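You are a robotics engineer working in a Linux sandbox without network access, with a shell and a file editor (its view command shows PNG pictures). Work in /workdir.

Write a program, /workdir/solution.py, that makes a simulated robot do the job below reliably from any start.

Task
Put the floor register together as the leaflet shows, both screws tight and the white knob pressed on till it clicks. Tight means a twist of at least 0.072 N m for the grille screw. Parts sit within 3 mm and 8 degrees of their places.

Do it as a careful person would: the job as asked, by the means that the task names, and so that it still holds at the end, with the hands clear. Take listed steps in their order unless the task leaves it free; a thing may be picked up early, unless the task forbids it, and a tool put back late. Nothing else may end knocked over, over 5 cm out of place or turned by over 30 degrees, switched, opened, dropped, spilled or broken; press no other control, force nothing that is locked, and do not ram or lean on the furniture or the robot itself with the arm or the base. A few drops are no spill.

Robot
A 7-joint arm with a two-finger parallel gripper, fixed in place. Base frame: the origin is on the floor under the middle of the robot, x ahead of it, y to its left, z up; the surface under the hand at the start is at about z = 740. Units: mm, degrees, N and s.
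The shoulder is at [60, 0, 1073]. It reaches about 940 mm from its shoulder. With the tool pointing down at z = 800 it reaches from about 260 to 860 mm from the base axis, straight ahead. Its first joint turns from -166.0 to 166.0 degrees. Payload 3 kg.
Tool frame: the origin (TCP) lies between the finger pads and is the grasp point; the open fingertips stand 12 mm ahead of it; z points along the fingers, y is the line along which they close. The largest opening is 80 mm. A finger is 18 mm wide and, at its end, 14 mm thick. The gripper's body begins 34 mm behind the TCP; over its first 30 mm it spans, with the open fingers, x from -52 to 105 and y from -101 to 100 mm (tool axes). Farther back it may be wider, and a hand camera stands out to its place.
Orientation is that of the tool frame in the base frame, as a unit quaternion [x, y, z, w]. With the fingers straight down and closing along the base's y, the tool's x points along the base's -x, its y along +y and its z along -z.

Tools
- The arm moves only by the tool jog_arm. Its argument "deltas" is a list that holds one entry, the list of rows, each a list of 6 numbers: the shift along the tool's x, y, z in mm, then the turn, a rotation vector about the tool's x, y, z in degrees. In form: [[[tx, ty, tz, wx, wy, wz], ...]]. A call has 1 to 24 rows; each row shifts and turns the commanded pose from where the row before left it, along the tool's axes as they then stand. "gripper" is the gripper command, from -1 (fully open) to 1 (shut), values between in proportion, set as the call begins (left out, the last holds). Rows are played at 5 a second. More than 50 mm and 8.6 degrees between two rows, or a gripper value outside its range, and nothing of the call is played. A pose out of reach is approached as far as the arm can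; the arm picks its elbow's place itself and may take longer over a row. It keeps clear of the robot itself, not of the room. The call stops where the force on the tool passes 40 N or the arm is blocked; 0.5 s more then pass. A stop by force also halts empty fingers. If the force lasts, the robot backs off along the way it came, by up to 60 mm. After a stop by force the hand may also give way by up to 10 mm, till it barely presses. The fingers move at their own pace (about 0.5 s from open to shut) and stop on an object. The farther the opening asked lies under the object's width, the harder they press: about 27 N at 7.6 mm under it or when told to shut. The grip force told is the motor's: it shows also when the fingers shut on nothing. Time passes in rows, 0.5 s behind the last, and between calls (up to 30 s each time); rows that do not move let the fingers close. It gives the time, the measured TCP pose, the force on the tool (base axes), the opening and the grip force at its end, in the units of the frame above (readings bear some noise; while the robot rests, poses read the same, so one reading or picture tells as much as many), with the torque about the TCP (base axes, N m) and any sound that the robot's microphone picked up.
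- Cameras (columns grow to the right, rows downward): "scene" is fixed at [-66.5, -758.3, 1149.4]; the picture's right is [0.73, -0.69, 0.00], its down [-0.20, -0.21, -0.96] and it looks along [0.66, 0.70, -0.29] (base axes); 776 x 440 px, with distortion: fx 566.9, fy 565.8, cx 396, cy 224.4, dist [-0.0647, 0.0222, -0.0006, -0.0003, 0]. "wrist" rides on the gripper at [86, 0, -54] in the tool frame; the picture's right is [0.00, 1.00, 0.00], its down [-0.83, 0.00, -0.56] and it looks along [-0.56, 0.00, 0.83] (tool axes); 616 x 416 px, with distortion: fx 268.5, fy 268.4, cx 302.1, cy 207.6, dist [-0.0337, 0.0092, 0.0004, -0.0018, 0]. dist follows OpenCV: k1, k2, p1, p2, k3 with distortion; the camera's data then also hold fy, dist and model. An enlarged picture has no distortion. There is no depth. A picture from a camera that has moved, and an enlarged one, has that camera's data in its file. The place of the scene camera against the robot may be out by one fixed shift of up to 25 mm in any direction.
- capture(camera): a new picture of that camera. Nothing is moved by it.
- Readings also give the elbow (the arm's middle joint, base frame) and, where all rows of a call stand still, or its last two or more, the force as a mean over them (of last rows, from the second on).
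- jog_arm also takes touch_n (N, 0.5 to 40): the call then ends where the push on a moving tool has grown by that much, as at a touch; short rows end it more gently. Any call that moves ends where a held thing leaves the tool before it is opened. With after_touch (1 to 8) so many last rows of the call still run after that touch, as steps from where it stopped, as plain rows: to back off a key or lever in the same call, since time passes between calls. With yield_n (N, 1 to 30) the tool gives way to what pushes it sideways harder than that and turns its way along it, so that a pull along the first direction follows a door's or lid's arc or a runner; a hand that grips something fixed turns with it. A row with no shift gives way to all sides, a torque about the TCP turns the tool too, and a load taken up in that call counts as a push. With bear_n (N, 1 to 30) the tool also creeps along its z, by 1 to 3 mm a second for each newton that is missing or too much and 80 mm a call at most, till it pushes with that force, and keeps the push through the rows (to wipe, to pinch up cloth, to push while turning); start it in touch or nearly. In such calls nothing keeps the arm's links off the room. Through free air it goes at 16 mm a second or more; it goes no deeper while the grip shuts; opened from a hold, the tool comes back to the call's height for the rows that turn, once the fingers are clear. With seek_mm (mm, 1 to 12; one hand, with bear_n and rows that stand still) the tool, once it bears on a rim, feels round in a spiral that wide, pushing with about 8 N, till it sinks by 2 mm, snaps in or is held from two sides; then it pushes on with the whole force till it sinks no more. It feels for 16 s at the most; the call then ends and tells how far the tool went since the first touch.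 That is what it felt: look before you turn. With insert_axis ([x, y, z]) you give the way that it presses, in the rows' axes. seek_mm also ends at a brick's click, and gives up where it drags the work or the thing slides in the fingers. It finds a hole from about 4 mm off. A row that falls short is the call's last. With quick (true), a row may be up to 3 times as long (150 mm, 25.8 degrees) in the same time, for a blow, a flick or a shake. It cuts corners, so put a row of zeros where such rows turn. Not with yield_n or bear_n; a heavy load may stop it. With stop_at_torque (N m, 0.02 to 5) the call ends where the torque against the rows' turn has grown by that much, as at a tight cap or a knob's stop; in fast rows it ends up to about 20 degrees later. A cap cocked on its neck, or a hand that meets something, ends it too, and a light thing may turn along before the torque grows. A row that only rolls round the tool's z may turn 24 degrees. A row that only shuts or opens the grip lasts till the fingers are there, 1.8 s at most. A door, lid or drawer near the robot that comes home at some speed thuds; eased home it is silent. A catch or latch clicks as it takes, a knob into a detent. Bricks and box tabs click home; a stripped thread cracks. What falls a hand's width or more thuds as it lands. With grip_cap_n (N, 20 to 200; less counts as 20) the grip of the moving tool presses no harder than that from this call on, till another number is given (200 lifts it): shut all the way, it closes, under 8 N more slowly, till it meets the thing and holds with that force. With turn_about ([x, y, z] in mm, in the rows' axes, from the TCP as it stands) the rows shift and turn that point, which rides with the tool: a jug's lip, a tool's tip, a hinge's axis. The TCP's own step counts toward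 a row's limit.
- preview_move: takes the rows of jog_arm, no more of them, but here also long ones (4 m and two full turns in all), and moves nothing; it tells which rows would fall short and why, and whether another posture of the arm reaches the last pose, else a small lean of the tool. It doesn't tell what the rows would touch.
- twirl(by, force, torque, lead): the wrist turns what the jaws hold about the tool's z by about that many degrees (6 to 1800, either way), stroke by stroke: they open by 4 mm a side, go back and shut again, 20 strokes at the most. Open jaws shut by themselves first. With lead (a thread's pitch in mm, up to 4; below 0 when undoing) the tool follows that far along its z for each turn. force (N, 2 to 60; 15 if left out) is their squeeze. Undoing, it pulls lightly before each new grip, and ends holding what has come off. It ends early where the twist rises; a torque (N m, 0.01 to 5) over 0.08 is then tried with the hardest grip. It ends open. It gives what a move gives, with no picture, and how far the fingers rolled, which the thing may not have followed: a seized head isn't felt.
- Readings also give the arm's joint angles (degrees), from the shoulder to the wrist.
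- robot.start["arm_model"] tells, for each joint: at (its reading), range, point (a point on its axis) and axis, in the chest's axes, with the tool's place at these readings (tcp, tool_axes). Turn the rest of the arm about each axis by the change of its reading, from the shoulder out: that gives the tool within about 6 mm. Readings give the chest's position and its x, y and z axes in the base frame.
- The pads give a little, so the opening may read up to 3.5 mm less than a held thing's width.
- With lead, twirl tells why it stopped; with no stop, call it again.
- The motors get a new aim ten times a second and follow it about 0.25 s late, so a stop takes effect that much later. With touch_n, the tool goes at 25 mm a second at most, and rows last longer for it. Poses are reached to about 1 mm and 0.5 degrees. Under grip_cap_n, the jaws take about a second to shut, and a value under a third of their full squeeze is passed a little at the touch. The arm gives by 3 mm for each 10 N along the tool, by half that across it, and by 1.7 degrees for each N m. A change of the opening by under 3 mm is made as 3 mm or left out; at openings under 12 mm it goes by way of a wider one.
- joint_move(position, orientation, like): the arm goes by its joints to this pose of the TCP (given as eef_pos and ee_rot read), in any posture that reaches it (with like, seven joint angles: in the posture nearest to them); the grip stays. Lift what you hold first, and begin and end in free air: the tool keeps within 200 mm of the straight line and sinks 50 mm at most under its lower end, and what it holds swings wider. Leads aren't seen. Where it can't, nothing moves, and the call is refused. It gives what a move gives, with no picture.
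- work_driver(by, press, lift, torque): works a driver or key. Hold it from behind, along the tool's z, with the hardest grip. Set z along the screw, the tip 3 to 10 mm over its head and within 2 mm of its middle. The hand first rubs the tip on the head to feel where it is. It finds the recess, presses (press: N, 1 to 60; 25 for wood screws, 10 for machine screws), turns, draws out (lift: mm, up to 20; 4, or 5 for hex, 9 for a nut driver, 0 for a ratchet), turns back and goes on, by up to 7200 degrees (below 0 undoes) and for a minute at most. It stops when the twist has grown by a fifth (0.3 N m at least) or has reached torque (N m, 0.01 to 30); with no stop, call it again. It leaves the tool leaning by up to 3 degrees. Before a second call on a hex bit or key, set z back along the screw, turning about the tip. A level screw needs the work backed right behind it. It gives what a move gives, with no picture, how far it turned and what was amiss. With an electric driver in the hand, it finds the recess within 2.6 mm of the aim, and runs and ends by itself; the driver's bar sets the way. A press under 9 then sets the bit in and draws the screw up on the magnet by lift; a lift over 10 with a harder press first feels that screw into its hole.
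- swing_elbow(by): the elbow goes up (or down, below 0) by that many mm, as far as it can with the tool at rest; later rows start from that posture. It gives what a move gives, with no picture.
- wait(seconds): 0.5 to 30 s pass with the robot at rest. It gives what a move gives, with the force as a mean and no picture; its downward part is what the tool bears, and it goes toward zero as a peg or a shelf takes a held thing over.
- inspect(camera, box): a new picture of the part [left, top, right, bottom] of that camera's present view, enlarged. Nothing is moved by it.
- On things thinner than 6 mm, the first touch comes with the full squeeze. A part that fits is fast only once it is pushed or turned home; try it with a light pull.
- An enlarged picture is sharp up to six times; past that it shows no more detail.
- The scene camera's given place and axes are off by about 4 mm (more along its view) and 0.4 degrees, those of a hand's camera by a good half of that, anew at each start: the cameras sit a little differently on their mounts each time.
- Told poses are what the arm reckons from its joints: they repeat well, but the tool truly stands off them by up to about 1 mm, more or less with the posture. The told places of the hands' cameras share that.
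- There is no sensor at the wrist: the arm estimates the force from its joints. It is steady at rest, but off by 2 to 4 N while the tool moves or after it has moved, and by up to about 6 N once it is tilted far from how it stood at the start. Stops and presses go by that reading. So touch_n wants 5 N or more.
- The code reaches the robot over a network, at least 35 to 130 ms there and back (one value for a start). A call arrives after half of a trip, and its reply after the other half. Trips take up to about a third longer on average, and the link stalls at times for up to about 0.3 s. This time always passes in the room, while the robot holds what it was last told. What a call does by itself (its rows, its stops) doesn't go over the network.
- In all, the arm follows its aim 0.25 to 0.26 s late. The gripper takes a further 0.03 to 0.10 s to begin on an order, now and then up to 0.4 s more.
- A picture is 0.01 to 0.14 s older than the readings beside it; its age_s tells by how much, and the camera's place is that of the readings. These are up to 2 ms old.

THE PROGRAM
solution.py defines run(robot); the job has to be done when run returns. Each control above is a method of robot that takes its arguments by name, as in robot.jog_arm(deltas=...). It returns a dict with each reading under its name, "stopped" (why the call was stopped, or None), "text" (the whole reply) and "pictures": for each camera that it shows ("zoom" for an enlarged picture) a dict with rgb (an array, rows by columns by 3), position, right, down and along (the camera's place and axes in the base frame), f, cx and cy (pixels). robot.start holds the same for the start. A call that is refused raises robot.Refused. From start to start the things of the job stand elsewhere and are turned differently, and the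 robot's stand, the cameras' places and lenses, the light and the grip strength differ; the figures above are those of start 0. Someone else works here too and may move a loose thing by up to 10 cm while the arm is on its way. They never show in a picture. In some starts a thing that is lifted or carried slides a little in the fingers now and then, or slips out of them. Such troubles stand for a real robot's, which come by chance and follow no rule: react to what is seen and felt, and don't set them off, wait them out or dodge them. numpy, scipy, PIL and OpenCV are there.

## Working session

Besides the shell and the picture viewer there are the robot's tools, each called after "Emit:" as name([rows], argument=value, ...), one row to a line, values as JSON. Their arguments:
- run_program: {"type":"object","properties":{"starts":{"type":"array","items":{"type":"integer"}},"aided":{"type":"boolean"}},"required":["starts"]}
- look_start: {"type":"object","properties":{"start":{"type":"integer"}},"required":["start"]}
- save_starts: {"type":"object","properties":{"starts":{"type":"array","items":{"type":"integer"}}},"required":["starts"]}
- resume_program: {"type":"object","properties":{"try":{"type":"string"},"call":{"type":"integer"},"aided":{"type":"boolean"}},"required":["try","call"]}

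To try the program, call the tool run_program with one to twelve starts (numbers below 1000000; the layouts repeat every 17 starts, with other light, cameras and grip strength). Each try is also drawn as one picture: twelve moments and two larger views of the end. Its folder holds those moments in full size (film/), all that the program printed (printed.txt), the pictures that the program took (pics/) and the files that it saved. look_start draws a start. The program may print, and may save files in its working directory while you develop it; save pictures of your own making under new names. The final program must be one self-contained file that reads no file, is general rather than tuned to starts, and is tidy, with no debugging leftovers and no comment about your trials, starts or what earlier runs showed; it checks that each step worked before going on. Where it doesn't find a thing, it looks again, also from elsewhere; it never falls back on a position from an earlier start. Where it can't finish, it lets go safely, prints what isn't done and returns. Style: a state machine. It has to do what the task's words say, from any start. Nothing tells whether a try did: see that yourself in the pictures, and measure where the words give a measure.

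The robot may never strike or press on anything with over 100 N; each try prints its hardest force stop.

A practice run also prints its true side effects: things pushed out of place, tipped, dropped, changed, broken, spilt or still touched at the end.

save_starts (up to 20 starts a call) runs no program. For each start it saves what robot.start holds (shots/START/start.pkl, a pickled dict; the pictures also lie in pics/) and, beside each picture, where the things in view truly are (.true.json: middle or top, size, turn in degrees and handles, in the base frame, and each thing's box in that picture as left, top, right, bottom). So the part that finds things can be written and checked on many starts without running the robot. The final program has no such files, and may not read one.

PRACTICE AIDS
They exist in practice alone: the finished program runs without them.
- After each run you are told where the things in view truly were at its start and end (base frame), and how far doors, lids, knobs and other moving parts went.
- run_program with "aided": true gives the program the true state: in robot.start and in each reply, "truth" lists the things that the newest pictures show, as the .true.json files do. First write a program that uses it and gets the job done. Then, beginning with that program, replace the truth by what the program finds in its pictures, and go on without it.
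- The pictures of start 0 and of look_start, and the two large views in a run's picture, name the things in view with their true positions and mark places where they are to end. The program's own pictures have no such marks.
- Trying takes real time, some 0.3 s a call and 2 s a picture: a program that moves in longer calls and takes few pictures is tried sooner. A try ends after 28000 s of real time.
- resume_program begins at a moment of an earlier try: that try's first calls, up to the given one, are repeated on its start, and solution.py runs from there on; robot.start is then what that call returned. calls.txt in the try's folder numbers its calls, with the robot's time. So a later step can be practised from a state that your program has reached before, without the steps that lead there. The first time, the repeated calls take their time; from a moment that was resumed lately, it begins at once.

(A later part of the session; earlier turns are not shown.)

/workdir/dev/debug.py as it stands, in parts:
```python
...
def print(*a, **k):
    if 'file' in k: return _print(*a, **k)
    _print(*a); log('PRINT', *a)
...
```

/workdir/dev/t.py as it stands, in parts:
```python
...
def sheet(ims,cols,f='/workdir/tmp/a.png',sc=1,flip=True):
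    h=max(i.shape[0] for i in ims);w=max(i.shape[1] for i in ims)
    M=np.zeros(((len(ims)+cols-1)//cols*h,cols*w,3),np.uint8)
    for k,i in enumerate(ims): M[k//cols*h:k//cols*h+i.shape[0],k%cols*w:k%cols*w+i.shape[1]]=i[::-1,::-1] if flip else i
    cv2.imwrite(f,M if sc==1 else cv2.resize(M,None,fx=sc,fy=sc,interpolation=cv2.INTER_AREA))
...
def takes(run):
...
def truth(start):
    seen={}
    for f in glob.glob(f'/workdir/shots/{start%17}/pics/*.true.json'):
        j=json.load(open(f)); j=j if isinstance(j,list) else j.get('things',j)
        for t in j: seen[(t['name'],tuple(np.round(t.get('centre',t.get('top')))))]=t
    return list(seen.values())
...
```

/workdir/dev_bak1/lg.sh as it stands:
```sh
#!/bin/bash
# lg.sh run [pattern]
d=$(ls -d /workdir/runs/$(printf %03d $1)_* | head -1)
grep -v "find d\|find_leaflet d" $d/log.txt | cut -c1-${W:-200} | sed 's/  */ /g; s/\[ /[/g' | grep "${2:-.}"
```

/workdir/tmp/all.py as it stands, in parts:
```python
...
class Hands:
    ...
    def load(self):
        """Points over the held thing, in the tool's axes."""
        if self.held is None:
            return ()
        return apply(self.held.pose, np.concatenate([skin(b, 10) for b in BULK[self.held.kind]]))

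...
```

```bash
cd /workdir && cat dev/p7_driver.py dev/p9_run.py dev/build.py dev/debug.py
```

```text
    # -- tightening

    def take_driver(self):
        driver = self.need("driver")[0]
        picture = self.view(apply(driver.pose, DRIVER.middle), 230, span=125, width=50)
        self.refit(driver, DRIVER_CAPS, [picture])
        plan = self.cheapest([(0.3 * (40 + tilt), make_pose(apply(driver.pose, [4, 0, 0]), hand_down(
            yaw_of(driver.pose) + 180, tilt)), 50) for tilt in (-40, -32, -24, -12)], [driver])
        if plan is None:
            raise Trouble("the driver cannot be gripped")
        if self.driver_home is None:
            self.driver_home = driver.pose
        self.travel(raised(plan[1], 60), width=50)
        self.take_hold(driver, plan[1], (28, 36))
        self.centre_hold()
        self.arm.rise(30, step=5)
        return self.align_driver if self.loose_heads else self.return_driver

    def driver_tip(self):
        return apply(self.held.pose, [TIPS["driver"], 0, 0])

    def over(self, point, yaw):
        """The upright hand with the driver's tip at the point."""
        return make_pose(point - hand_down(yaw) @ self.driver_tip(), hand_down(yaw))

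    def touch_table(self, hand):
        self.travel(raised(hand, 25))
        if not self.arm.feel(-40 * UP, 5):
            raise Trouble("the driver does not meet the table")

    def align_driver(self):
        """Props the tip on the table and turns the hand until the driver lines up with it."""
        arm = self.arm
        offers = []
        for spot in self.free_spots():
            for aside in (45, 60, 90, 120, -60, -90):
                yaw = heading(spot) + aside
                cost = (np.linalg.norm(spot - arm.pose[:3, 3]) / 150 + abs(aside - 70) / 90
                        + 6 * arm.strain(self.over(spot, yaw)) + self.chance.uniform(0, 0.5))
                offers.append((cost, self.propped(spot, yaw, 20, 20 + self.slant()), 34, spot, yaw))
        plan = self.cheapest(offers, least_room=20)
        if plan is None:
            raise Trouble("no free place to prop the driver")
        spot, yaw = plan[3:]
        for _ in range(4):
            slant = self.slant()
            if abs(slant) > MOST_SLANT:
                lean = math.copysign(20, slant)
                self.touch_table(self.propped(spot, yaw, lean, lean + slant))
                arm.go(make_pose(arm.aim[:3, 3], hand_down(yaw, lean * 0.93)), turn_step=3)
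                self.swivelled(0)
                arm.rise(25, step=5)
            self.touch_table(self.over(spot, yaw))
            self.tip_is_at(spot, UP)
            arm.rise(45)
            self.measure_bit()
            if abs(self.slant()) <= MOST_SLANT:
                return self.tighten_screw
        raise Trouble("the driver does not line up with the fingers")

    def measure_bit(self):
        """Finds the driver's tip against the table; the handle stays between the pads."""
        hand, length = self.arm.pose, self.driver_tip()[2]
        picture = self.snap(apply(hand, [0, 0, length]), 52)
        fit = best_fit(fit_shape(BIT, [picture], hand @ make_pose([x, 0, length], turn([0, -90, 0])),
                                 (0, 1.5, 1, 0, 0, 0), 1.5, slack=0.3) for x in np.arange(-27, 28, 1.5))
        if fit.score < 0.5:
            raise Trouble("the driver's tip is not in sight")
        tip = apply(inverse(hand), fit.pose[:3, 3])
        self.held.pose = make_pose(tip - TIPS["driver"] * unit(tip), turn([0, -90, 0]) @ turn_onto(
            [1, 0, 0], turn([0, 90, 0]) @ tip))
        log("bit", tip, self.driver_tip(), self.slant())

    def tighten_screw(self):
        arm, x = self.arm, self.nearest(self.loose_heads)
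        top = self.loose_heads[x]
        plan = self.cheapest([(abs(aside - 70) / 30, self.over(top, heading(top) + aside), 34,
                               heading(top) + aside) for aside in range(-30, 151, 20)], least_room=10)
        if plan is None:
            raise Trouble("no room for the driver at the screw")
        yaw = plan[3]
        self.travel(self.over(top + 28 * UP, yaw))
        fit = fit_shape(HEAD, [self.snap(top, 22)], make_pose(top - 2 * UP, turn([0, 90, 0])),
                        (0, 3, 3, 0, 0, 0), 4, DRIVER.placed(arm.pose @ self.held.pose))
        if fit.score < 0.7:
            print("tighten_screw: the screw's head is not in sight")
            self.empty_holes.append(x)
            del self.loose_heads[x]
        elif self.drive(x, fit.pose[:3, 3] + 2 * UP, yaw):
            del self.loose_heads[x]
        return self.align_driver if self.loose_heads else self.return_driver

    def drive(self, x, top, yaw):
        """Works the driver on the head whose top is there; tells whether the screw is tight."""
        arm = self.arm
        arm.settle(self.over(top + 11 * UP, yaw), (0.6, 0.5, 1.5), touch_n=10)
        arm.feel(-16 * UP, 5)
        log("touch over top", self.tip() - top)
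        tight = False
        if abs(self.tip()[2] - top[2] + 1.5) < 3.5:
            arm.settle(self.over(top + 6 * UP, yaw), (0.6, 0.5, 1.5))
            arm.do("work_driver", by=1440, press=10, lift=4, torque=TIGHT)
            log("tip height", self.tip() - self.hole(x))
            seated = self.hole(x, HEAD_HEIGHT)[2]
            tight = "twist" in str(arm.reply["stopped"]) and self.tip()[2] < seated + 1
            sunk = arm.reply.get("turned", 0) / 360 * THREAD_PITCH
            self.loose_heads[x][2] = max(top[2] - sunk, seated)
        arm.rise(25, step=5)
        arm.unwind()
        return tight

    def return_driver(self):
        """Props the tip where it lay, and swings the handle down onto the table."""
        arm, home = self.arm, self.driver_home
        tip, yaw = apply(home, [TIPS["driver"], 0, 0]), yaw_of(home) + 180
        tip[2] = TABLE
        slant = self.slant()
        self.touch_table(self.propped(tip, yaw, -40 - slant, -40))
        arm.go(*[self.propped(tip, yaw, lean, -40)
                 for lean in np.linspace(-40 - slant, -80, 12)], touch_n=25)
        self.swivelled(40)
        arm.feel(-20 * UP, 12)
        self.let_go(50, 60)
        self.bench.add("driver", home)
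        return self.take_screw if self.empty_holes else self.take_knob

    # -- knob

    def take_knob(self):
        arm = self.arm
        knob = self.need("knob")[0]
        plan = self.cheapest([(abs(aside - 20) / 60, make_pose(knob.place + 16 * UP, hand_down(
            heading(knob.place) + aside)), 36) for aside in range(-90, 181, 15)], [knob])
        if plan is None:
            raise Trouble("the knob cannot be gripped")
        self.travel(raised(plan[1], 65), width=36)
        self.refit(knob, KNOB, [self.close_up(KNOB, knob.pose, 14)], (8, 8, 0, 0, 0, 0), least=0.45)
        self.take_hold(knob, make_pose(knob.place + 16 * UP, plan[1][:3, :3]), (16, 22))
        self.held.pose = make_pose(self.held.pose[:3, 3] * [1, 0, 1], np.diag([-1.0, 1.0, -1.0]))
        arm.rise(25)
        return self.set_knob_on

    def set_knob_on(self):
        arm, stem, spread = self.arm, self.bar_seat(0), (0.7, 0.5, 2.5, 0, 1, 0)
        yaw = min((yaw_of(stem) + aside for aside in (0, 180)),
                  key=lambda yaw: arm.strain(make_pose(stem[:3, 3], hand_down(yaw))))
        self.travel(self.hand_for(flat_pose(*stem[:2, 3], yaw, TABLE + 100)))
        for miss in (0, 0, 1.5, -1.5, 3, -3):
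            arm.go(self.hand_for(flat_pose(*stem[:2, 3], yaw, TABLE + 92)), step=6)
            picture = self.snap(apply(stem, [0, 0, 68]), 36)
            self.check_hold(KNOB_FOOT, picture, spread, 4, 0.55)
            fit = fit_shape(STEM, [picture], self.bar_seat(0), (1.5, 1, 0, 0, 0, 0), 4)
            if fit.score > 0.4:
                stem = fit.pose
            place = apply(stem, [miss, 0, STEM_TOP - BAR_LEVEL])
            arm.settle(self.hand_for(flat_pose(*place[:2], yaw, place[2] + 5)), (0.5, 0.5, 1))
            arm.feel(-15 * UP, 8, step=1)
            log("knob", self.tip() - place)
            if self.tip()[2] < place[2] - 4:
                break
            self.tip_is_at(place, UP)
            spread = (2.5, 0.5, 0.3, 0, 1, 0)
        else:
            raise Trouble("the knob does not go onto the stem")
        self.let_go(36, 30)
        self.bench.add("knob", flat_pose(*place[:2], yaw, TABLE + KNOB_LEVEL + 4))
        return self.press_knob

    def press_knob(self):
        """Presses the knob home with the shut fingertips, harder each time, until it clicks."""
        arm, knob = self.arm, self.bench.all("knob")[0]
        home = make_pose([*knob.place[:2], TABLE + KNOB_LEVEL + KNOB_HEIGHT + TIP_REACH],
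                         hand_down(yaw_of(knob.pose)))
        self.travel(raised(home, 25), width=0)
        for force, step in ((28, 1.2), (38, 1.2), (40, 3)):
            arm.settle(raised(home, 9), (0.7, 0.7, 1.5))
            arm.feel(-26 * UP, force, step)
            arm.go(raised(home, 12), step=5)
            if any("snap" in sound for sound in arm.sounds):
                self.done.add("knob")
                arm.rise(30)
                return self.finish
        raise Trouble("the knob does not click")

    def finish(self):
        self.view(self.in_frame(0, PLATE)[:3, 3], 300, yaw_of(self.bench.pose) + 90, 60, 195, 60)
        return None


    # -- the state machine

    def progress(self):
        return (len(self.empty_slots), len(self.done), len(self.empty_holes),
                round(sum(top[2] for top in self.loose_heads.values())))

    def undone(self):
        left = [f"{len(self.empty_slots)} louvers"] * bool(self.empty_slots)
        left += [f"the {kind}" for kind in ("tie bar", "grille", "knob") if kind not in self.done]
        left += [f"{len(self.empty_holes)} screws to put in"] * bool(self.empty_holes)
        return left + [f"{len(self.loose_heads)} screws to tighten"] * bool(self.loose_heads)

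    def put_back(self):
        if self.held.kind == "driver":
            self.return_driver()
        else:
            self.put_down(self.screw_bed() if self.held.kind == "screw" else self.home)

    def recover(self, put_back):
        """Frees the hand after a setback, and notes whether it still holds its thing."""
        arm = self.arm
        for _ in range(3):
            try:
                arm.rest()
                arm.aim = arm.pose
                if self.held and not self.widths[0] < arm.width < self.widths[1]:
                    self.held = None
                if arm.height < 250:
                    arm.rise(25, step=6)
                if self.held and put_back:
                    self.put_back()
                return
            except (Trouble, self.robot.Refused) as trouble:
                print(f"recover: {trouble}")

    def work(self, step):
        """Runs the steps. One that meets trouble is tried again, then begun anew empty-handed."""
        visits, anew = collections.Counter(), step
        while step:
            stage = step.__name__, self.progress()
            visits[stage] += 1
            if visits[stage] > MOST_VISITS:
                self.recover(put_back=True)
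                return
            if not self.held:
                anew = step
            try:
                step = step()
            except (Trouble, self.robot.Refused) as trouble:
                print(f"{step.__name__}: {trouble}")
                self.recover(put_back=step == anew or visits[stage] % 2 == 0)
                if not self.held:
                    step = anew


def run(robot):
    job = Job(robot)
    job.work(job.find_frame)
    if job.undone():
        print("Not done:", ", ".join(job.undone()))
"""build.py final | dev [statefile [experiment.py]]"""
import glob,sys,base64
src=''.join(open(f).read() for f in sorted(glob.glob('/workdir/dev/p[0-9]_*.py')))
if sys.argv[1]=='dev':
    res=base64.b64encode(open(sys.argv[2],'rb').read()).decode() if len(sys.argv)>2 and sys.argv[2]!='-' else ''
    src+='\nSTEP_NAMES="find_frame look_round take_louver seat_louver check_louver take_bar seat_bar check_bar clear_screws take_grille seat_grille check_grille take_screw insert_screw run_in_screw take_driver align_driver tighten_screw return_driver take_knob set_knob_on press_knob finish".split()\nRESUME=%r\nFRESH=dict(driver_home=None,loose_heads={},slot=None)\n'%res+open('/workdir/dev/debug.py').read()
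    if len(sys.argv)>3: src+='\n'+open(sys.argv[3]).read()
open('/workdir/solution.py','w').write(src); compile(src,'s','exec'); print(len(src.split('\n')),'lines')


# ======== dev only
import pickle, base64, time, sys, traceback
np.set_printoptions(precision=2, suppress=True, linewidth=200)
DBG = dict(n=0, calls=0, t=0, truth={}, pics=0)
class Spy:
    def __init__(s, r): s.r = r; s.start = r.start; s.Refused = r.Refused
    def __getattr__(s, name):
        f = getattr(s.r, name)
        def call(**kw):
            r = f(**kw); DBG['calls'] += 1; DBG['t'] = r.get('time_s', DBG['t'])
            if name in ('capture', 'inspect'): DBG['pics'] += 1
            if r.get('truth'): DBG['truth'] = r['truth']
            if r.get('stopped') or r.get('heard') or name in ('twirl', 'work_driver'):
                log('   ', name, {k: v for k, v in kw.items() if k != 'deltas'}, '->', r.get('stopped'), r.get('heard') or '', np.array(r['eef_pos']), 'F', np.array(r['ft_force']), 'w', r['grip_width'], r['text'].split('time_s')[0][:400] + ' ... ' + ' | '.join(l for l in r['text'].split('\n')[1:] if l.split(':')[0] not in ('eef_pos', 'ee_rot', 'ft_force', 'grip_width', 'elbow', 'chest position', 'chest axes')) if name != 'jog_arm' else '')
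            return r
        return call
LOG = open('log.txt', 'w')
def log(*a):
    print(f"[{DBG['calls']} {DBG['t']:.0f}s]", *a, file=LOG, flush=True)
_print = print
def print(*a, **k):
    if 'file' in k: return _print(*a, **k)
    _print(*a); log('PRINT', *a)
_fit = fit_shape
PENDING = {}
def report_fit(who, f, shape, pictures, guess, hiders):
    name = next((k for k, v in globals().items() if v is shape), '?')
    DBG['n'] += 1
    log(f"  fit#{DBG['n']} {name} {who} d", offset(guess, f.pose), f'score {f.score:.2f} n {f.count} at', f.pose[:3, 3], f'{yaw_of(f.pose):.1f}')
    if who not in ('find', 'find_leaflet', '<listcomp>'):
        ims = []
        for p in pictures:
            im = np.clip(np.exp(p.logs) - 6, 0, 255); im = (255 * (im / 255) ** 0.7).astype(np.uint8)[:, :, ::-1].copy()
            for tone, pts, px, n in shape.outline(p, f.pose, list(hiders)):
                for q in px: im[int(round(q[1])), int(round(q[0]))] = (0, 255, 0)
            ims.append(cv2.resize(im[::-1, ::-1], (616, 416)) if abs(im.shape[0] - 416) > 3 else np.pad(im[::-1, ::-1], ((0, 4), (0, 4), (0, 0)))[:416, :616])
        cv2.imwrite(f"fit{DBG['n']:03d}_{name}.jpg", np.hstack(ims), [1, 92])
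def fit_shape(shape, pictures, guess, spread, reach, hiders=(), slack=0.4):
    f = _fit(shape, pictures, guess, spread, reach, hiders, slack); who = sys._getframe(1).f_code.co_name
    if who in QUIET: PENDING[id(f)] = (f, shape, pictures, guess, hiders)
    else: report_fit(who, f, shape, pictures, guess, hiders)
    return f
_best = best_fit
def best_fit(fits):
    fits = list(fits); f = _best(fits)
    if id(f) in PENDING: report_fit(sys._getframe(1).f_code.co_name + str([round(g.score, 2) for g in fits[:6]]), *PENDING[id(f)])
    PENDING.clear(); return f
QUIET = ('<genexpr>',)
_settle = Arm.settle
def settle(s, goal, *a, **k):
    c = DBG['calls']; _settle(s, goal, *a, **k); log('   settle', DBG['calls'] - c, 'miss', offset(s.pose, goal), 'aim', offset(s.pose, s.aim)[:3], 'j', np.array(s.reply['joint angles']).round())
Arm.settle = settle
_feel = Arm.feel
def feel(s, shift, *a, **k):
    r = _feel(s, shift, *a, **k); log('   feel', np.array(shift), r, 'h', round(s.height, 2), 'aim', offset(s.pose, s.aim)[:3], 'F', s.reply['ft_force']); return r
Arm.feel = feel
_grip = Arm.grip
def grip(s, w):
    r = _grip(s, w); log('   grip', w, '->', r, s.reply['finger_force']); return r
Arm.grip = grip
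_check = Hands.check_hold
def check_hold(s, *a, **k):
    _check(s, *a, **k); log('   held', s.held.kind, s.held.pose[:3, 3], 'x', s.held.pose[:3, 0] * 57.3, 'y', s.held.pose[:3, 1] * 57.3)
Hands.check_hold = check_hold
_loc = Job.locate_screw
def locate_screw(s, place):
    r = _loc(s, place); log('   locate', apply(inverse(s.bench.pose), place), '->', None if r is None else (apply(inverse(s.bench.pose), r[:3, 3]), r[:3, 0])); return r
Job.locate_screw = locate_screw
_survey = Hands.survey
def survey(s):
    _survey(s); log('SURVEY', [(t.kind, *apply(inverse(s.bench.pose), t.place)[:2].round().astype(int).tolist(), round(wrap(yaw_of(t.pose) - yaw_of(s.bench.pose)))) for t in s.bench.things[2:]])
Hands.survey = survey
def snapshot(job, name):
    cam = {k: v for k, v in vars(job.camera).items() if k not in ('robot', 'arm')}
    cam['shot'] = {k: (v if k != 'rgb' else v.shape) for k, v in cam['shot'].items()}
    st = {k: v for k, v in vars(job).items() if k not in ('robot', 'arm', 'camera', 'bench', 'held')}
    bench = job.bench and (job.bench.pose, [(t.kind, t.pose) for t in job.bench.things])
    held = job.held and (job.held.kind, job.held.pose)
    pickle.dump(dict(step=name, cam=cam, st=st, bench=bench, held=held, aim=job.arm.aim, shoulder=job.arm.shoulder, calls=DBG['calls']), open(f"state{DBG['calls']}.pkl", 'wb'))
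def wrap_step(name):
    f = getattr(Job, name)
    def step(job):
        log('STEP', name); DBG['step'] = name; snapshot(job, name)
        try: return f(job)
        except Trouble as e: log('TROUBLE', name, e); raise
    step.__name__ = name; setattr(Job, name, step)
for _n in STEP_NAMES:
    if hasattr(Job, _n): wrap_step(_n)
_run = run
def restore(robot, S):
    job = Job.__new__(Job); job.robot = robot
    job.arm = Arm.__new__(Arm); job.arm.robot = robot; job.arm.sounds = []; job.arm.take(robot.start); job.arm.aim = S['aim']; job.arm.shoulder = S['shoulder']; job.arm.wrist_range = (-209, 119)
    job.camera = Camera.__new__(Camera); vars(job.camera).update(S['cam'], robot=robot, arm=job.arm); job.camera.shot['rgb'] = np.zeros(job.camera.shot['rgb'], np.uint8)
    vars(job).update(FRESH); vars(job).update(S['st'])
    job.bench = Bench(S['bench'][0]); job.bench.things = [Thing(*t) for t in S['bench'][1]]; job.held = S['held'] and Thing(*S['held'])
    DBG['calls'] = S['calls']
    return job
def run(robot):
    robot = Spy(robot); t0 = time.time()
    try:
        if RESUME:
            S = pickle.loads(base64.b64decode(RESUME)); job = restore(robot, S)
            S['step'] = S['step'].replace('fit_', 'take_')
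            if 'experiment' in globals(): experiment(job)
            else: job.work(getattr(job, S['step']))
        else: _run(robot)
    except Exception:
        log(traceback.format_exc()); _print(traceback.format_exc()[-900:])
    _print(f"calls {DBG['calls']} pics {DBG['pics']} sim {DBG['t']:.0f}s real {time.time() - t0:.0f}s cpu {time.process_time():.0f}s")
_take = Camera.take
TAKES = []
def take(s, *a, **k):
    p = _take(s, *a, **k)
    TAKES.append(dict(call=DBG['calls'], pose=p.pose, tint=p.tint, hiders=p.hiders, hand=s.arm.pose, width=s.arm.width, mount=s.mount, who=sys._getframe(1).f_code.co_name, step=DBG.get('step')))
    pickle.dump(TAKES, open('takes.pkl', 'wb')); return p
Camera.take = take
```

```bash
cd /workdir; cat dev/t.py dev/lg.sh dev/ev.sh dev/fits.py dev/ed.py dev/x_knob.py; ls runs | tail -30; nproc
```

```text
"""offline harness"""
import pickle,glob,json,os,sys,time
import numpy as np
np.set_printoptions(precision=2,suppress=True,linewidth=170)
open('/workdir/tmp/all.py','w').write(''.join(open(_f).read() for _f in sorted(glob.glob('/workdir/dev/p[0-9]_*.py')))); exec(compile(open('/workdir/tmp/all.py').read(),'/workdir/tmp/all.py','exec'))
def told_cam(c): return make_pose(c['position'],Rotation.from_matrix(np.stack([c['right'],c['down'],c['along']],1)).as_matrix())
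def data(s):
    d=pickle.load(open(f'/workdir/runs/019_start{s}/data.pkl','rb'))
    for l in d['log']:
        l['shot']=dict(l['cam'],rgb=cv2.imdecode(l['jpg'],1)); l['hand']=make_pose(l['eef'],Rotation.from_quat(l['rot']).as_matrix())
    return d
def loadshot(f):
    c=json.load(open(f.replace('.png','.json'))); c['rgb']=cv2.imread(f)[:,:,::-1].copy(); return c
def draw(pic,rgb,shape,pose,im=None,col=(0,255,0),sc=1,hiders=()):
    if im is None: im=cv2.resize(rgb[:,:,::-1],None,fx=sc,fy=sc,interpolation=cv2.INTER_CUBIC)
    for tone,pts,px,n in shape.outline(pic,pose,list(hiders)):
        for p in (px+.5)*sc-.5: im[int(round(p[1])),int(round(p[0]))]=col
    return im
def sheet(ims,cols,f='/workdir/tmp/a.png',sc=1,flip=True):
    h=max(i.shape[0] for i in ims);w=max(i.shape[1] for i in ims)
    M=np.zeros(((len(ims)+cols-1)//cols*h,cols*w,3),np.uint8)
    for k,i in enumerate(ims): M[k//cols*h:k//cols*h+i.shape[0],k%cols*w:k%cols*w+i.shape[1]]=i[::-1,::-1] if flip else i
    cv2.imwrite(f,M if sc==1 else cv2.resize(M,None,fx=sc,fy=sc,interpolation=cv2.INTER_AREA))
def fp(p): return np.r_[p[:3,3],yaw_of(p)]
def calibrate(shot,mount,width):
    tips=Shape(*[('dark',apply(inverse(mount),t)) for t in fingertips(width)],sharp=lambda p:(lambda q:(abs(q[:,1])<width/2+8)&(q[:,2]>-6))(apply(mount,p)))
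    p=Picture(shot,np.eye(4)); f=fit_shape(tips,[p],np.eye(4),(3,3,4,0,0,.3),3,slack=.25)
    return mount@inverse(f.pose),f,p,tips
def prep(s):
    d=data(s); L=d['log']; M0=inverse(L[0]['hand'])@told_cam(L[0]['cam'])
    l=[l for l in L if l['tag']=='tile'][0]; M,f,_,_=calibrate(l['shot'],M0,l['width'])
    F=[t for t in d['truth'] if t['name']=='register frame'][0]; F0=flat_pose(*F['centre'][:2],F['yaw'])
    for l in L: l['pic']=Picture(l['shot'],l['hand']@M,hiders=[apply(l['hand'],c) for c in finger_solids(l['width'])])
    p=L[1]['pic']; g=apply(F0,np.stack(np.meshgrid(np.arange(-450,450,10.),np.arange(-250,100,10.),[0]),-1).reshape(-1,3)); px=p.project(g); px=px[p.shows(px)]
    tint=[float(np.median(sample(h,px))) for h in p.hues()]
    for l in L: l['pic'].tint=tint
    d['F']=F0; d['M']=M; d['tag']=lambda t:[l for l in L if l['tag']==t]; d['T']=lambda n:[t for t in d['truth'] if t['name']==n]
    return d
NOM=make_pose([86,0,-54],np.array([[0,1,0],[-.8273,0,-.5618],[-.5618,0,.8273]]).T)
def state(f):
    if pickle.load(open(f,'rb'))['bench'] is None: return None
    S=pickle.load(open(f,'rb')); job=Job.__new__(Job); vars(job).update(S['st'])
    job.bench=Bench(S['bench'][0]); job.bench.things=[Thing(*t) for t in S['bench'][1]]; job.held=S['held'] and Thing(*S['held'])
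    job.arm=Arm.__new__(Arm); job.arm.aim=job.arm.pose=S['aim']; job.arm.shoulder=S['shoulder']; job.arm.width=30
    job.camera=Camera.__new__(Camera); vars(job.camera).update(S['cam']); return job
def pic(job,f,w):
    c=loadshot(f); hand=told_cam(c)@inverse(NOM); return Picture(c,hand@job.camera.mount,job.camera.tint,[apply(hand,q) for q in finger_solids(w)])
def show(job): print([(t.kind,*apply(inverse(job.bench.pose),t.place)[:2].round().astype(int).tolist(),round(wrap(yaw_of(t.pose)-yaw_of(job.bench.pose)))) for t in job.bench.things[2:]])
_fit=fit_shape
def verbose():
    global fit_shape
    def fit_shape(shape,pictures,guess,*a,**k):
        f=_fit(shape,pictures,guess,*a,**k); print('  fit',next((k for k,v in globals().items() if v is shape),'?'),offset(guess,f.pose),round(f.score,2),f.count,fp(f.pose)); return f
def takes(run):
    run=glob.glob(f'/workdir/runs/{run:03d}_*')[0] if isinstance(run,int) else run
    T=pickle.load(open(run+'/takes.pkl','rb')); out=[]
    files=[f for f in sorted(glob.glob(run+'/pics/*.png'),key=lambda f:int(os.path.basename(f).split('_')[0])) if 'scene' not in f and not os.path.basename(f).startswith('000')]
    for t,f in zip(T,files[-len(T):]):
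        c=loadshot(f); p=Picture(c,t['pose'],t['tint'],t['hiders']); p.rgb=c['rgb']; p.file=f
        for k in ('call','hand','width','mount','who','step'): setattr(p,k,t[k])
        out.append(p)
    return out
def truth(start):
    seen={}
    for f in glob.glob(f'/workdir/shots/{start%17}/pics/*.true.json'):
        j=json.load(open(f)); j=j if isinstance(j,list) else j.get('things',j)
        for t in j: seen[(t['name'],tuple(np.round(t.get('centre',t.get('top')))))]=t
    return list(seen.values())
def tone_im(p,name): return np.dstack([np.clip(p.tone(name)*160+60,0,255).astype(np.uint8)]*3)
def measure(make,x0,cases,spread=FLAT,reach=3,rounds=4,slack=.4,prior=2.0,hiders=()):
    """cases: (pictures, pose). Alternates pose fits and a joint linear step on the dimensions."""
    x=np.array(x0,float); poses=[c[1] for c in cases]; free=np.flatnonzero(spread); n=len(x)
    for r in range(rounds):
        shape=make(*x); H=np.eye(n)/prior**2; g=(np.array(x0)-x)/prior**2; scores=[]
        for i,(pics,_) in enumerate(cases):
            f=_fit(shape,pics,poses[i],spread,reach,hiders,slack); poses[i]=pose=f.pose; scores.append(round(f.score,2)); J=[];R=[];W=[]
            for p in pics:
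                sc=p.pixels_per_mm(apply(pose,shape.middle)); placed=shape.placed(pose)
                idx=[k for k,(t,_) in enumerate(shape.solids) if t]
                for tone,pts,px,nm in shape.outline(p,pose,list(hiders)):
                    k=min(idx,key=lambda k:np.abs(depth_in(p.hull(placed[k])[0],p.flatten(apply(pose,pts)))).mean())
                    gaps,falls=find_edges(p.tone(tone),px,nm,max(2,1.5*sc),1.5); fl=p.flatten(apply(pose,pts)); d0=depth_in(p.hull(placed[k])[0],fl)
                    cols=[(depth_in(p.hull(make(*(x+.05*np.eye(n)[j])).placed(pose)[k])[0],fl)-d0)*p.focal[0]/.05/sc for j in range(n)]
                    cols+=[((p.project(apply(nudged(pose,.01*np.eye(6)[j]),pts))-px)*nm).sum(1)*100/sc for j in free]
                    J.append(np.stack(cols,1)); R.append(gaps/sc); W.append(np.clip(falls/.3-.2,0,1)/(1+(gaps/sc/.8)**2)**2)
            J,R,W=map(np.concatenate,(J,R,W)); A=(J.T*W)@J; b=J.T@(W*R); D=np.linalg.inv(A[n:,n:]+np.diag(np.array(spread,float)[free]**-2))
            H+=A[:n,:n]-A[:n,n:]@D@A[n:,:n]; g+=b[:n]-A[:n,n:]@D@b[n:]
        x+=np.linalg.solve(H,g); print(r,x,scores)
    return x,poses
def collected():
    out=[]
    for d in sorted(glob.glob('/workdir/runs/04[23]_start*')):
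        s=int(d.split('start')[1])
        if s==124: continue
        job=state(sorted(glob.glob(d+'/state*.pkl'),key=lambda f:int(f.split('state')[1][:-4]))[-1]) if len(glob.glob(d+'/state*.pkl'))>1 else None
        out.append((s,d))
    return out
def lastjob(d): return state(sorted(glob.glob(d+'/state*.pkl'),key=lambda f:int(f.split('state')[1][:-4]))[-1])
ALL={}
def things(s):
    if not ALL:
        for k in range(17): ALL[k]=truth(k)
        for f in glob.glob('/workdir/runs/04[23]_start*/truth.pkl'): ALL[int(f.split('start')[1].split('/')[0])%17]+=pickle.load(open(f,'rb'))
        for k in range(17):
            try: ALL[k]+=pickle.load(open(f'/workdir/runs/019_start{k}/data.pkl','rb'))['truth']
            except Exception: pass
            u=[]
            for t in ALL[k]:
                if 'centre' in t and not any(v['name']==t['name'] and np.linalg.norm(np.subtract(v['centre'],t['centre']))<15 for v in u): u.append(t)
            ALL[k]=u
    return ALL[s%17]
def before(d,call):
    n=max(k for k in (int(os.path.basename(f)[5:-4]) for f in glob.glob(d+'/state*.pkl')) if k<call)
    return n,state(f'{d}/state{n}.pkl')
def rundirs(*rs): return [d for r in rs for d in sorted(glob.glob(f'/workdir/runs/{r:03d}_start*'))]
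#!/bin/bash
# lg.sh run[:start] [pattern]
r=${1%%:*}; s=''; [[ $1 == *:* ]] && s=start${1##*:}
d=$(ls -d /workdir/runs/$(printf %03d $r)_${s:-*} | head -1)
grep -v "find d\|find_leaflet d" $d/log.txt | cut -c1-${W:-200} | sed 's/  */ /g; s/\[ /[/g; s/the force on the tool changed by as much as was asked; the commanded pose now lies on the row.s line, as far along as the tool got/touch/' | grep "${2:-.}"
#!/bin/bash
# events of a batch
for d in /workdir/runs/$(printf %03d $1)_start${2:-*}; do s=${d##*start}; echo "== $s"; W=300 /workdir/dev/lg.sh $1:$s | grep "left the tool\|passed its limit\|thud\|STEP\|TROUBLE\|Traceback\|Error" | awk '/STEP/{st=$4;next} /PRINT/{next} /TROUBLE.*arm stopped/{next} {print st, $0}' | sed 's/the commanded pose is now the measured one//; s/(the readings are from after the stop)//; s/jog_arm//; s/the force on the tool passed its limit at/LIMIT/; s/the held thing left the tool/LEFT/; s/stopped in//; s/ TROUBLE [a-z_]*//; s/  */ /g' | head -${N:-9} | cut -c1-${C:-140}; done
import cv2,numpy as np,glob,sys
ims=[]
r,_,s=sys.argv[1].partition(':'); d=f'/workdir/runs/{int(r):03d}_'+(f'start{s}' if s else '*')
for n in sys.argv[2:]:
    im=cv2.imread(glob.glob(f'{d}/fit{int(n):03d}*')[0]); ims.append(im.copy()); cv2.putText(ims[-1],n,(5,20),0,.7,(255,0,255),2)
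h=max(i.shape[0] for i in ims);w=max(i.shape[1] for i in ims); cols=min(len(ims),2 if w<1000 else 1)
M=np.zeros(((len(ims)+cols-1)//cols*h,cols*w,3),np.uint8)
for k,i in enumerate(ims): M[k//cols*h:k//cols*h+i.shape[0],k%cols*w:k%cols*w+i.shape[1]]=i
cv2.imwrite('/workdir/tmp/a.png',M)
import glob
def rep(old,new,count=1):
    hits=[f for f in sorted(glob.glob('/workdir/dev/p[0-9]_*.py'))+['/workdir/dev/debug.py'] if old in open(f).read()]
    assert len(hits)==1,(len(hits),old[:80])
    s=open(hits[0]).read(); assert count==0 or s.count(old)==count,(s.count(old),old[:80])
    open(hits[0],'w').write(s.replace(old,new))
def between(start,end,new):
    hits=[f for f in sorted(glob.glob('/workdir/dev/p[0-9]_*.py')) if start in open(f).read()]
    assert len(hits)==1,(len(hits),start)
    s=open(hits[0]).read(); i=s.index(start); j=s.index(end,i+1) if end else len(s)
    open(hits[0],'w').write(s[:i]+new+s[j:])
def run(robot):
    robot=Spy(robot); job=Job(robot); job.find_frame(); job.survey(); arm=job.arm; rng=np.random.default_rng(int(time.time()*1000)%100000); R=[]
    def true(): return [t for t in DBG['truth'] if t['name']=='slide knob']
    knob=job.bench.all('knob')[0]; job.bench.forget(knob); place=knob.place+9*UP
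    g=job.bench.all('grille')[0]; spots=sorted(job.free_spots(),key=lambda s:np.linalg.norm(s-job.bench.at(250,-30))); yaw=heading(place)
    try:
      for k in range(5):
        t=35
        grasp=make_pose(place+(7 if k<4 else 7)*UP,hand_down(yaw,t))
        job.travel(raised(grasp,50),width=40); arm.feel(-50*UP,8,5); arm.grip(0); arm.rise(40)
        spot=spots[0]+UP*(24 if k!=1 else 40) if k<3 else apply(g.pose,[rng.uniform(-100,100),rng.uniform(0,30),11+32])
        y=heading(spot)+rng.uniform(-10,60)
        job.travel(make_pose(spot+5*UP,hand_down(y,-40))); arm.grip(40); arm.rise(40); arm.rest(2)
        DBG['step']=('knob',k); place=spot*[1,1,0]+[0,0,750]
        for aside,el in ((0,88),(50,60),(-50,60)):
            job.view(place,200,heading(place)+aside,el,span=90 if el>80 else 40,width=80)
            if true(): place=np.array(true()[0]['centre'],float)
        R.append((k,true())); log(k,true()); pickle.dump(R,open('truth.pkl','wb')); yaw=y
    except Exception: log(traceback.format_exc())
042_start122
042_start123
042_start124
042_start125
042_start126
042_start127
042_start128
042_start129
042_start130
043_start131
043_start132
043_start133
043_start134
043_start135
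043_start141
044_start136
044_start137
044_start138
044_start139
044_start140
044_start142
044_start143
044_start144
044_start145
044_start146
044_start147
044_start158
045_start138
045_start140
045_start142
2
```

```bash
cd /workdir && cat > tmp/k1.py <<'E'
exec(open('/workdir/dev/t.py').read())
ims=[]
for s in (138,142):
    d=f'/workdir/runs/045_start{s}'
    T=[p for p in takes(d) if isinstance(p.step,tuple)]
    print(s,len(T))
    for k,t in pickle.load(open(d+'/truth.pkl','rb')): print(k,t)
    ims+= [cv2.resize(p.rgb[:,:,::-1],(308,208),interpolation=cv2.INTER_AREA) for p in T[:15]]
sheet(ims,6)
E
python3 tmp/k1.py
```

```text
138 15
0 [{'name': 'slide knob', 'centre': [488.0, -245.0, 750.0], 'size': [20.0, 20.0, 18.0], 'yaw': 59.0, 'tilt': 90, 'foot_top_z': [736.0, 764.0]}]
1 [{'name': 'slide knob', 'centre': [477.0, -217.0, 749.0], 'size': [20.0, 20.0, 18.0], 'yaw': 76.0, 'tilt': 180, 'foot_top_z': [740.0, 759.0]}]
2 [{'name': 'slide knob', 'centre': [431.0, -224.0, 750.0], 'size': [20.0, 20.0, 18.0], 'yaw': -97.0, 'tilt': 90, 'foot_top_z': [738.0, 762.0]}]
3 [{'name': 'slide knob', 'centre': [405.0, 157.0, 750.0], 'size': [20.0, 20.0, 18.0], 'yaw': 5.0, 'tilt': 90, 'foot_top_z': [738.0, 762.0]}]
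4 [{'name': 'slide knob', 'centre': [334.0, 150.0, 750.0], 'size': [20.0, 20.0, 18.0], 'yaw': 102.0, 'tilt': 90, 'foot_top_z': [736.0, 764.0]}]
142 15
0 [{'name': 'slide knob', 'centre': [434.0, -177.0, 750.0], 'size': [20.0, 20.0, 18.0], 'yaw': -112.0, 'tilt': 90, 'foot_top_z': [737.0, 763.0]}]
1 [{'name': 'slide knob', 'centre': [489.0, -185.0, 749.0], 'size': [20.0, 20.0, 18.0], 'yaw': -83.0, 'tilt': 0, 'foot_top_z': [740.0, 758.0]}]
2 [{'name': 'slide knob', 'centre': [489.0, -185.0, 749.0], 'size': [20.0, 20.0, 18.0], 'yaw': -83.0, 'tilt': 0, 'foot_top_z': [740.0, 758.0]}]
3 [{'name': 'slide knob', 'centre': [489.0, -184.0, 749.0], 'size': [20.0, 20.0, 18.0], 'yaw': -83.0, 'tilt': 0, 'foot_top_z': [740.0, 758.0]}]
4 [{'name': 'slide knob', 'centre': [489.0, -184.0, 749.0], 'size': [20.0, 20.0, 18.0], 'yaw': -83.0, 'tilt': 0, 'foot_top_z': [740.0, 758.0]}]
```

View /workdir/tmp/a.png

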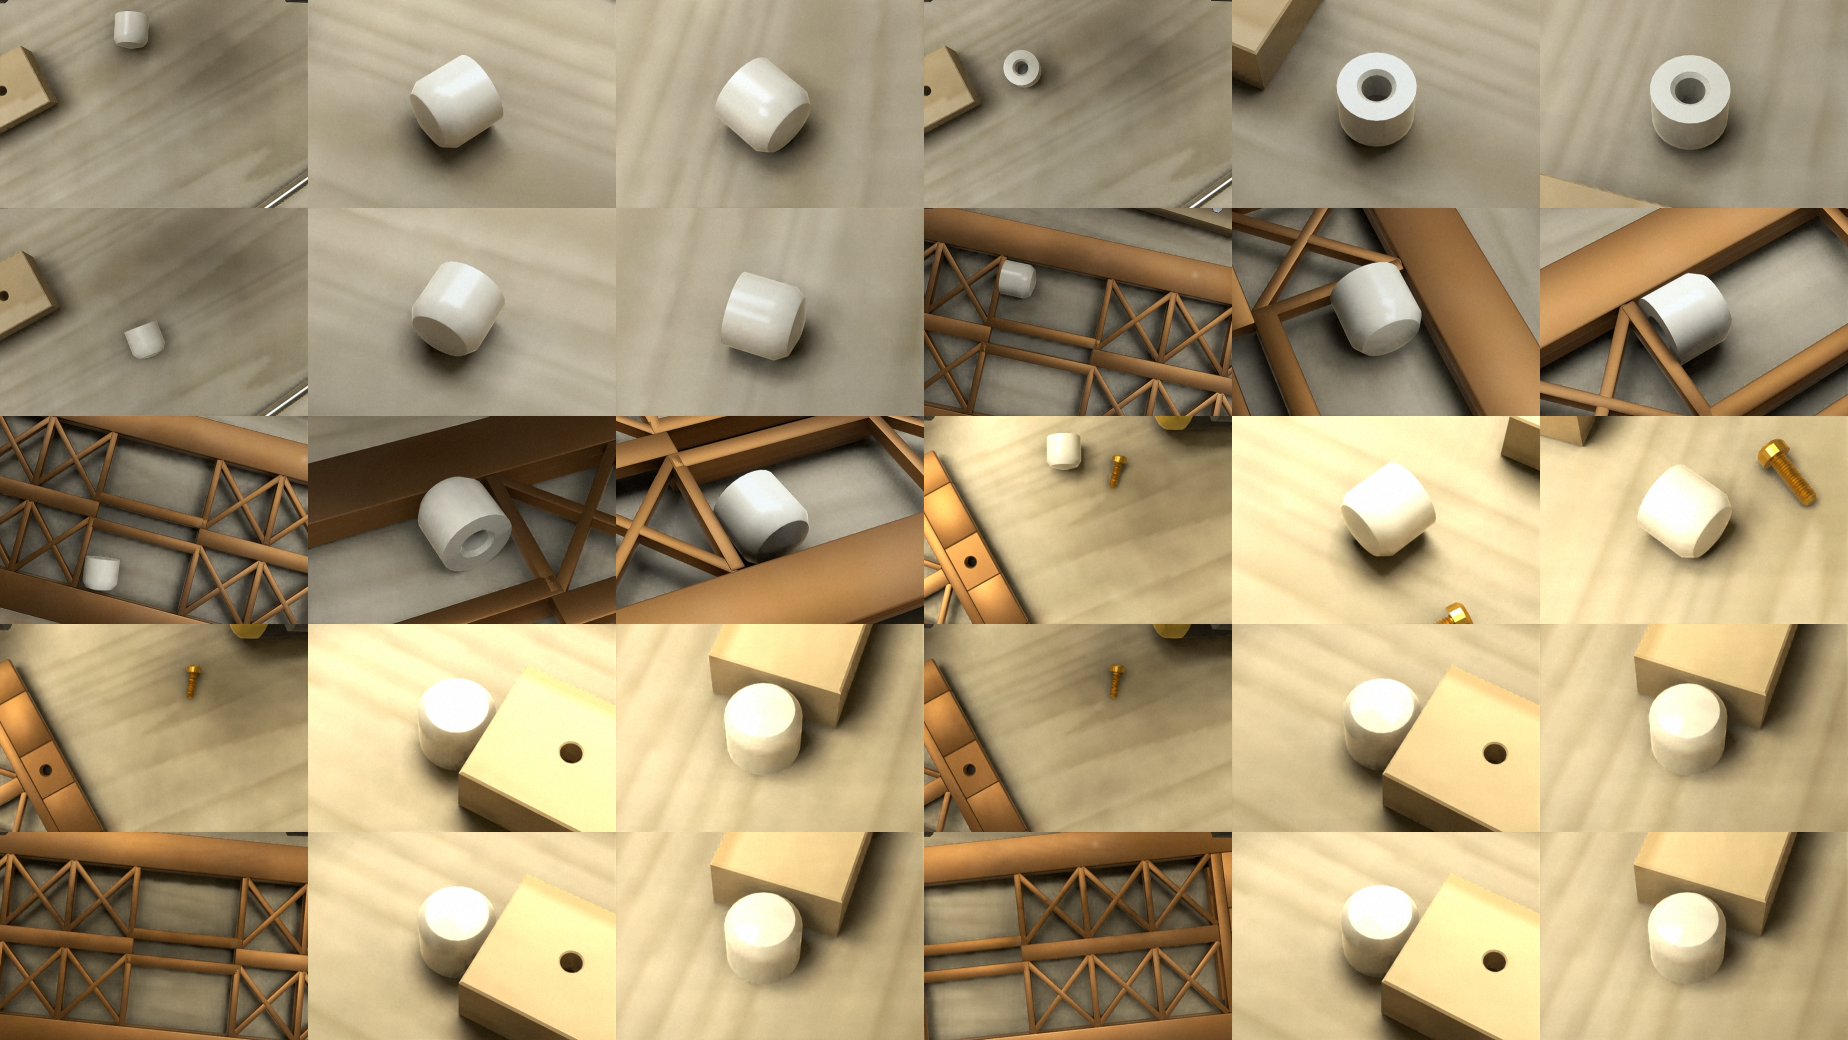

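```bash
cd /workdir && for r in 42 43 44; do for d in runs/0${r}_start*; do s=${d##*start}; W=260 dev/lg.sh $r:$s | awk -v s=$s '/STEP/{st=$4} /left the tool/ && !/PRINT|TROUBLE/ {print s, st, $0}' | sed 's/the commanded pose is now the measured one//; s/(the readings are from after the stop)//; s/jog_arm//;s/the held thing left the tool/LEFT/; s/stopped in//; s/  */ /g' | cut -c1-170; done; done; for d in runs/044_start*; do echo $d $(grep -c STEP $d/log.txt) $(tail -1 $d/log.txt | cut -c1-100); done
```

```text
136 seat_louver [53 95s] {} -> row 10: LEFT; [593.5 234.8 848.3] F [-1.1 1.4 0.1] w 0.0 
136 seat_louver [64 116s] {} -> row 21: LEFT; [600.3 25.4 850.6] F [-0.3 3.1 -0.4] w 0.0 
137 take_louver [123 207s] {} -> row 5: LEFT; [640. 314.8 783. ] F [-1. -1.4 -3. ] w 0.0 
137 run_in_screw [413 904s] {} -> row 5: LEFT; [545.7 213.3 843.6] F [1. -1.3 -2.4] w 0.7 
137 tighten_screw [550 1341s] {} -> row 5: LEFT; [544.6 255.5 1001.3] F [0.8 -0.1 -1.4] w 0.0 
139 align_driver [554 1183s] {} -> row 4: LEFT; [59.6 -438.2 865.6] F [0.5 0.4 -1. ] w 0.0 
143 run_in_screw [358 771s] {} -> row 4: LEFT; [375.9 536.5 843.9] F [-3.2 -2.1 -1.5] w 0.0 
143 run_in_screw [371 840s] {} -> row 3: LEFT; [375.4 535.6 841.5] F [-1.3 -0.4 -1.4] w 0.5 
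143 run_in_screw [379 858s] {} -> row 3: LEFT; [376. 536.9 841.5] F [-1.3 -2.8 0. ] w 0.7 
144 seat_louver [102 178s] {} -> row 12: LEFT; [581.2 48.1 848. ] F [-0.9 -0.1 -0.2] w 0.0 
144 seat_louver [193 326s] {} -> row 21: LEFT; [488.3 470.5 781.7] F [-0.9 0.9 -0.3] w 0.0 
144 seat_louver [281 467s] {} -> row 4: LEFT; [673.7 441.5 849.7] F [-0.2 -0.1 -0.3] w 0.0 
147 seat_louver [243 387s] {} -> row 4: LEFT; [592.6 91.9 849.6] F [0. 0.9 1. ] w 0.0 
147 insert_screw [398 684s] {} -> row 11: LEFT; thud [559.8 -51.3 849.8] F [1.8 1.6 -1.6] w 0.0 
147 run_in_screw [515 1127s] {} -> row 4: LEFT; [375.1 -394.3 843.1] F [0.9 2.3 1.2] w 0.3 
147 align_driver [555 1260s] {} -> row 6: LEFT; [188.2 -389.7 922.8] F [0.6 2.6 -1.4] w 0.0 
runs/044_start136 26 [367 580s] PRINT Not done: 4 louvers, the tie bar, the grille, the knob, 2 screws to put in
runs/044_start137 63 [727 1687s] PRINT Not done: the knob, 1 screws to tighten
runs/044_start138 48 [482 1163s] STEP finish
runs/044_start139 49 [647 1391s] PRINT Not done: the knob, 2 screws to tighten
runs/044_start140 43 [618 1105s] PRINT Not done: the knob, 2 screws to put in
runs/044_start142 55 [540 1303s] STEP finish
runs/044_start143 47 [429 980s] PRINT Not done: the knob, 2 screws to tighten
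runs/044_start144 28 [391 653s] PRINT Not done: 3 louvers, the tie bar, the grille, the knob, 2 screws to put in
runs/044_start145 41 [478 1001s] PRINT Not done: the knob, 1 screws to put in, 1 screws to tighten
runs/044_start146 19 [258 375s] PRINT Not done: 4 louvers, the tie bar, the grille, the knob, 2 screws to put in
runs/044_start147 60 [657 1498s] STEP finish
runs/044_start158 27 [227 375s] PRINT Not done: 1 louvers, the tie bar, the grille, the knob, 2 screws to put in
```

```bash
cd /workdir && W=220 dev/lg.sh 44:137 | grep -A22 "STEP take_grille" | head -70
```

```text
[270 469s] STEP take_grille
[273 475s] fit#74 GRILLE_RIM refit d [0.23 -1.42 -1.01 0. 0. 0.18] score 0.95 n 400 at [355.36 73.97 738.99] -87.6
[276 481s] fit#75 GRILLE refit d [2.29 -0.99 -0.11 0. 0. 0.09] score 0.72 n 894 at [354.47 71.64 738.88] -87.6
[278 486s] feel [-0. -0. -57.11] False h 15.9 aim [0.33 0.08 -1.98] F [0.6, -0.3, -0.1]
[281 490s] settle 3 miss [-0.14 -0.54 0.12 -0. 0.16 -0.02] aim [0.19 0.41 -1.15] j [15. 17. -6. 168. -16. -5. 114.]
[282 491s] grip 0 -> 21.8 34.1
[283 494s] STEP seat_grille
[288 504s] fit#76 ? check_hold[0.36, 0.36, 0.28, 0.38] d [-0.34 0.27 0.07 -0.28 0.11 0.21] score 0.38 n 628 at [545.61 51.46 816.16] 90.1
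[288 504s] TROUBLE seat_grille the grille does not sit in the fingers as it should
[288 504s] PRINT seat_grille: the grille does not sit in the fingers as it should
[290 508s] STEP seat_grille
[294 513s] fit#77 ? check_hold[0.39, 0.35, 0.3, 0.39] d [-0.35 0.09 0.1 -0.44 0.11 0.21] score 0.39 n 630 at [545.75 51.15 817.99] 90.5
[294 513s] TROUBLE seat_grille the grille does not sit in the fingers as it should
[294 513s] PRINT seat_grille: the grille does not sit in the fingers as it should
[300 528s] jog_arm {'touch_n': 6} -> stopped in row 11: touch [355.5 71.8 754.5] F [-0.6 
[300 528s] feel [-0. -0. -20.] True h 14.5 aim [0. 0. 0.] F [-0.6, 0.7, -3.8]
[301 530s] grip 33.8 -> 33.7 0.1
[303 533s] STEP take_grille
[306 539s] fit#78 GRILLE_RIM refit d [-2.08 0.66 0.15 0. 0. 0.19] score 0.97 n 382 at [356.11 73.89 738.63] -87.1
[309 546s] fit#79 GRILLE refit d [2.32 -0.55 -0.15 -0. 0. 0.15] score 0.75 n 896 at [355.68 71.55 738.48] -86.9
[311 550s] feel [-0. -0. -57.16] False h 17.2 aim [0.22 0.15 -0.28] F [2.1, -1.4, -0.4]
[312 552s] settle 1 miss [0.51 0.36 -0.37 0.16 0.08 -0.34] aim [0.51 0.36 -0.37] j [14. 17. 1. 169. 2. -6. 99.]
[313 553s] grip 0 -> 21.8 34.6
[314 556s] STEP seat_grille
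[319 566s] fit#80 ? check_hold[0.41, 0.39, 0.29, 0.4] d [-0.2 0.07 0.11 -0.63 -0.07 0.19] score 0.41 n 625 at [545.03 50.11 817.58] 90.1
[319 566s] held grille [0.83 0.07 15.42] x [-57.3 0.19 0.02] y [0.19 57.3 0.63]
[321 570s] settle 2 miss [-0.19 0.14 -0.32 -0.14 0.15 0.13] aim [-1.88 -0.7 -1.23] j [9. 19. -2. 139. 2. 23. -86.]
[322 572s] jog_arm {'touch_n': 10} -> stopped in row 9: touch [546.2 52.4 806.3] F [0.5 
[322 572s] feel [-0. -0. -14.] True h 66.3 aim [0. 0. 0.] F [0.5, -2.4, -3.8]
[323 574s] grip 34 -> 33.7 0.1
[325 577s] STEP check_grille
[328 583s] fit#81 GRILLE_RIM check_grille d [-0.98 0.77 -1.14 0. 0. -0.03] score 0.99 n 400 at [546.89 52.74 788.86] -90.0
[328 583s] STEP take_screw
[334 594s] fit#82 SCREW locate_screw[0.96, 0.95, 0.96, 0.8] d [0.01 -0.57 1.02 0. 0.93 3.67] score 0.96 n 319 at [621.37 -388.75 744.28] -131.3
[334 594s] locate [445.21 70.52 3.47] -> (array([440.59, 74.78, 4.28]), array([-0.65, -0.74, -0.17]))
[337 599s] fit#83 SCREW refit d [0.49 -0.37 -0. -0. -0. -1.1 ] score 0.73 n 196 at [620.77 -388.87 744.32] -132.4
[338 601s] grip 18 -> 17.8 0.0
[340 604s] feel [-0. -0. -21.] False h 30.2 aim [-1.41 -0.11 2.37] F [1.8, 1.7, 0.6]
[342 607s] settle 2 miss [0.25 0.1 0.36 0.29 -0.26 0.02] aim [-1.17 -0.02 2.96] j [-8. 58. -25. 83. -15. 55. -62.]
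[343 610s] jog_arm {'touch_n': 6} -> stopped in row 11: touch [623.2 -386.3 755.2] F [-1
```

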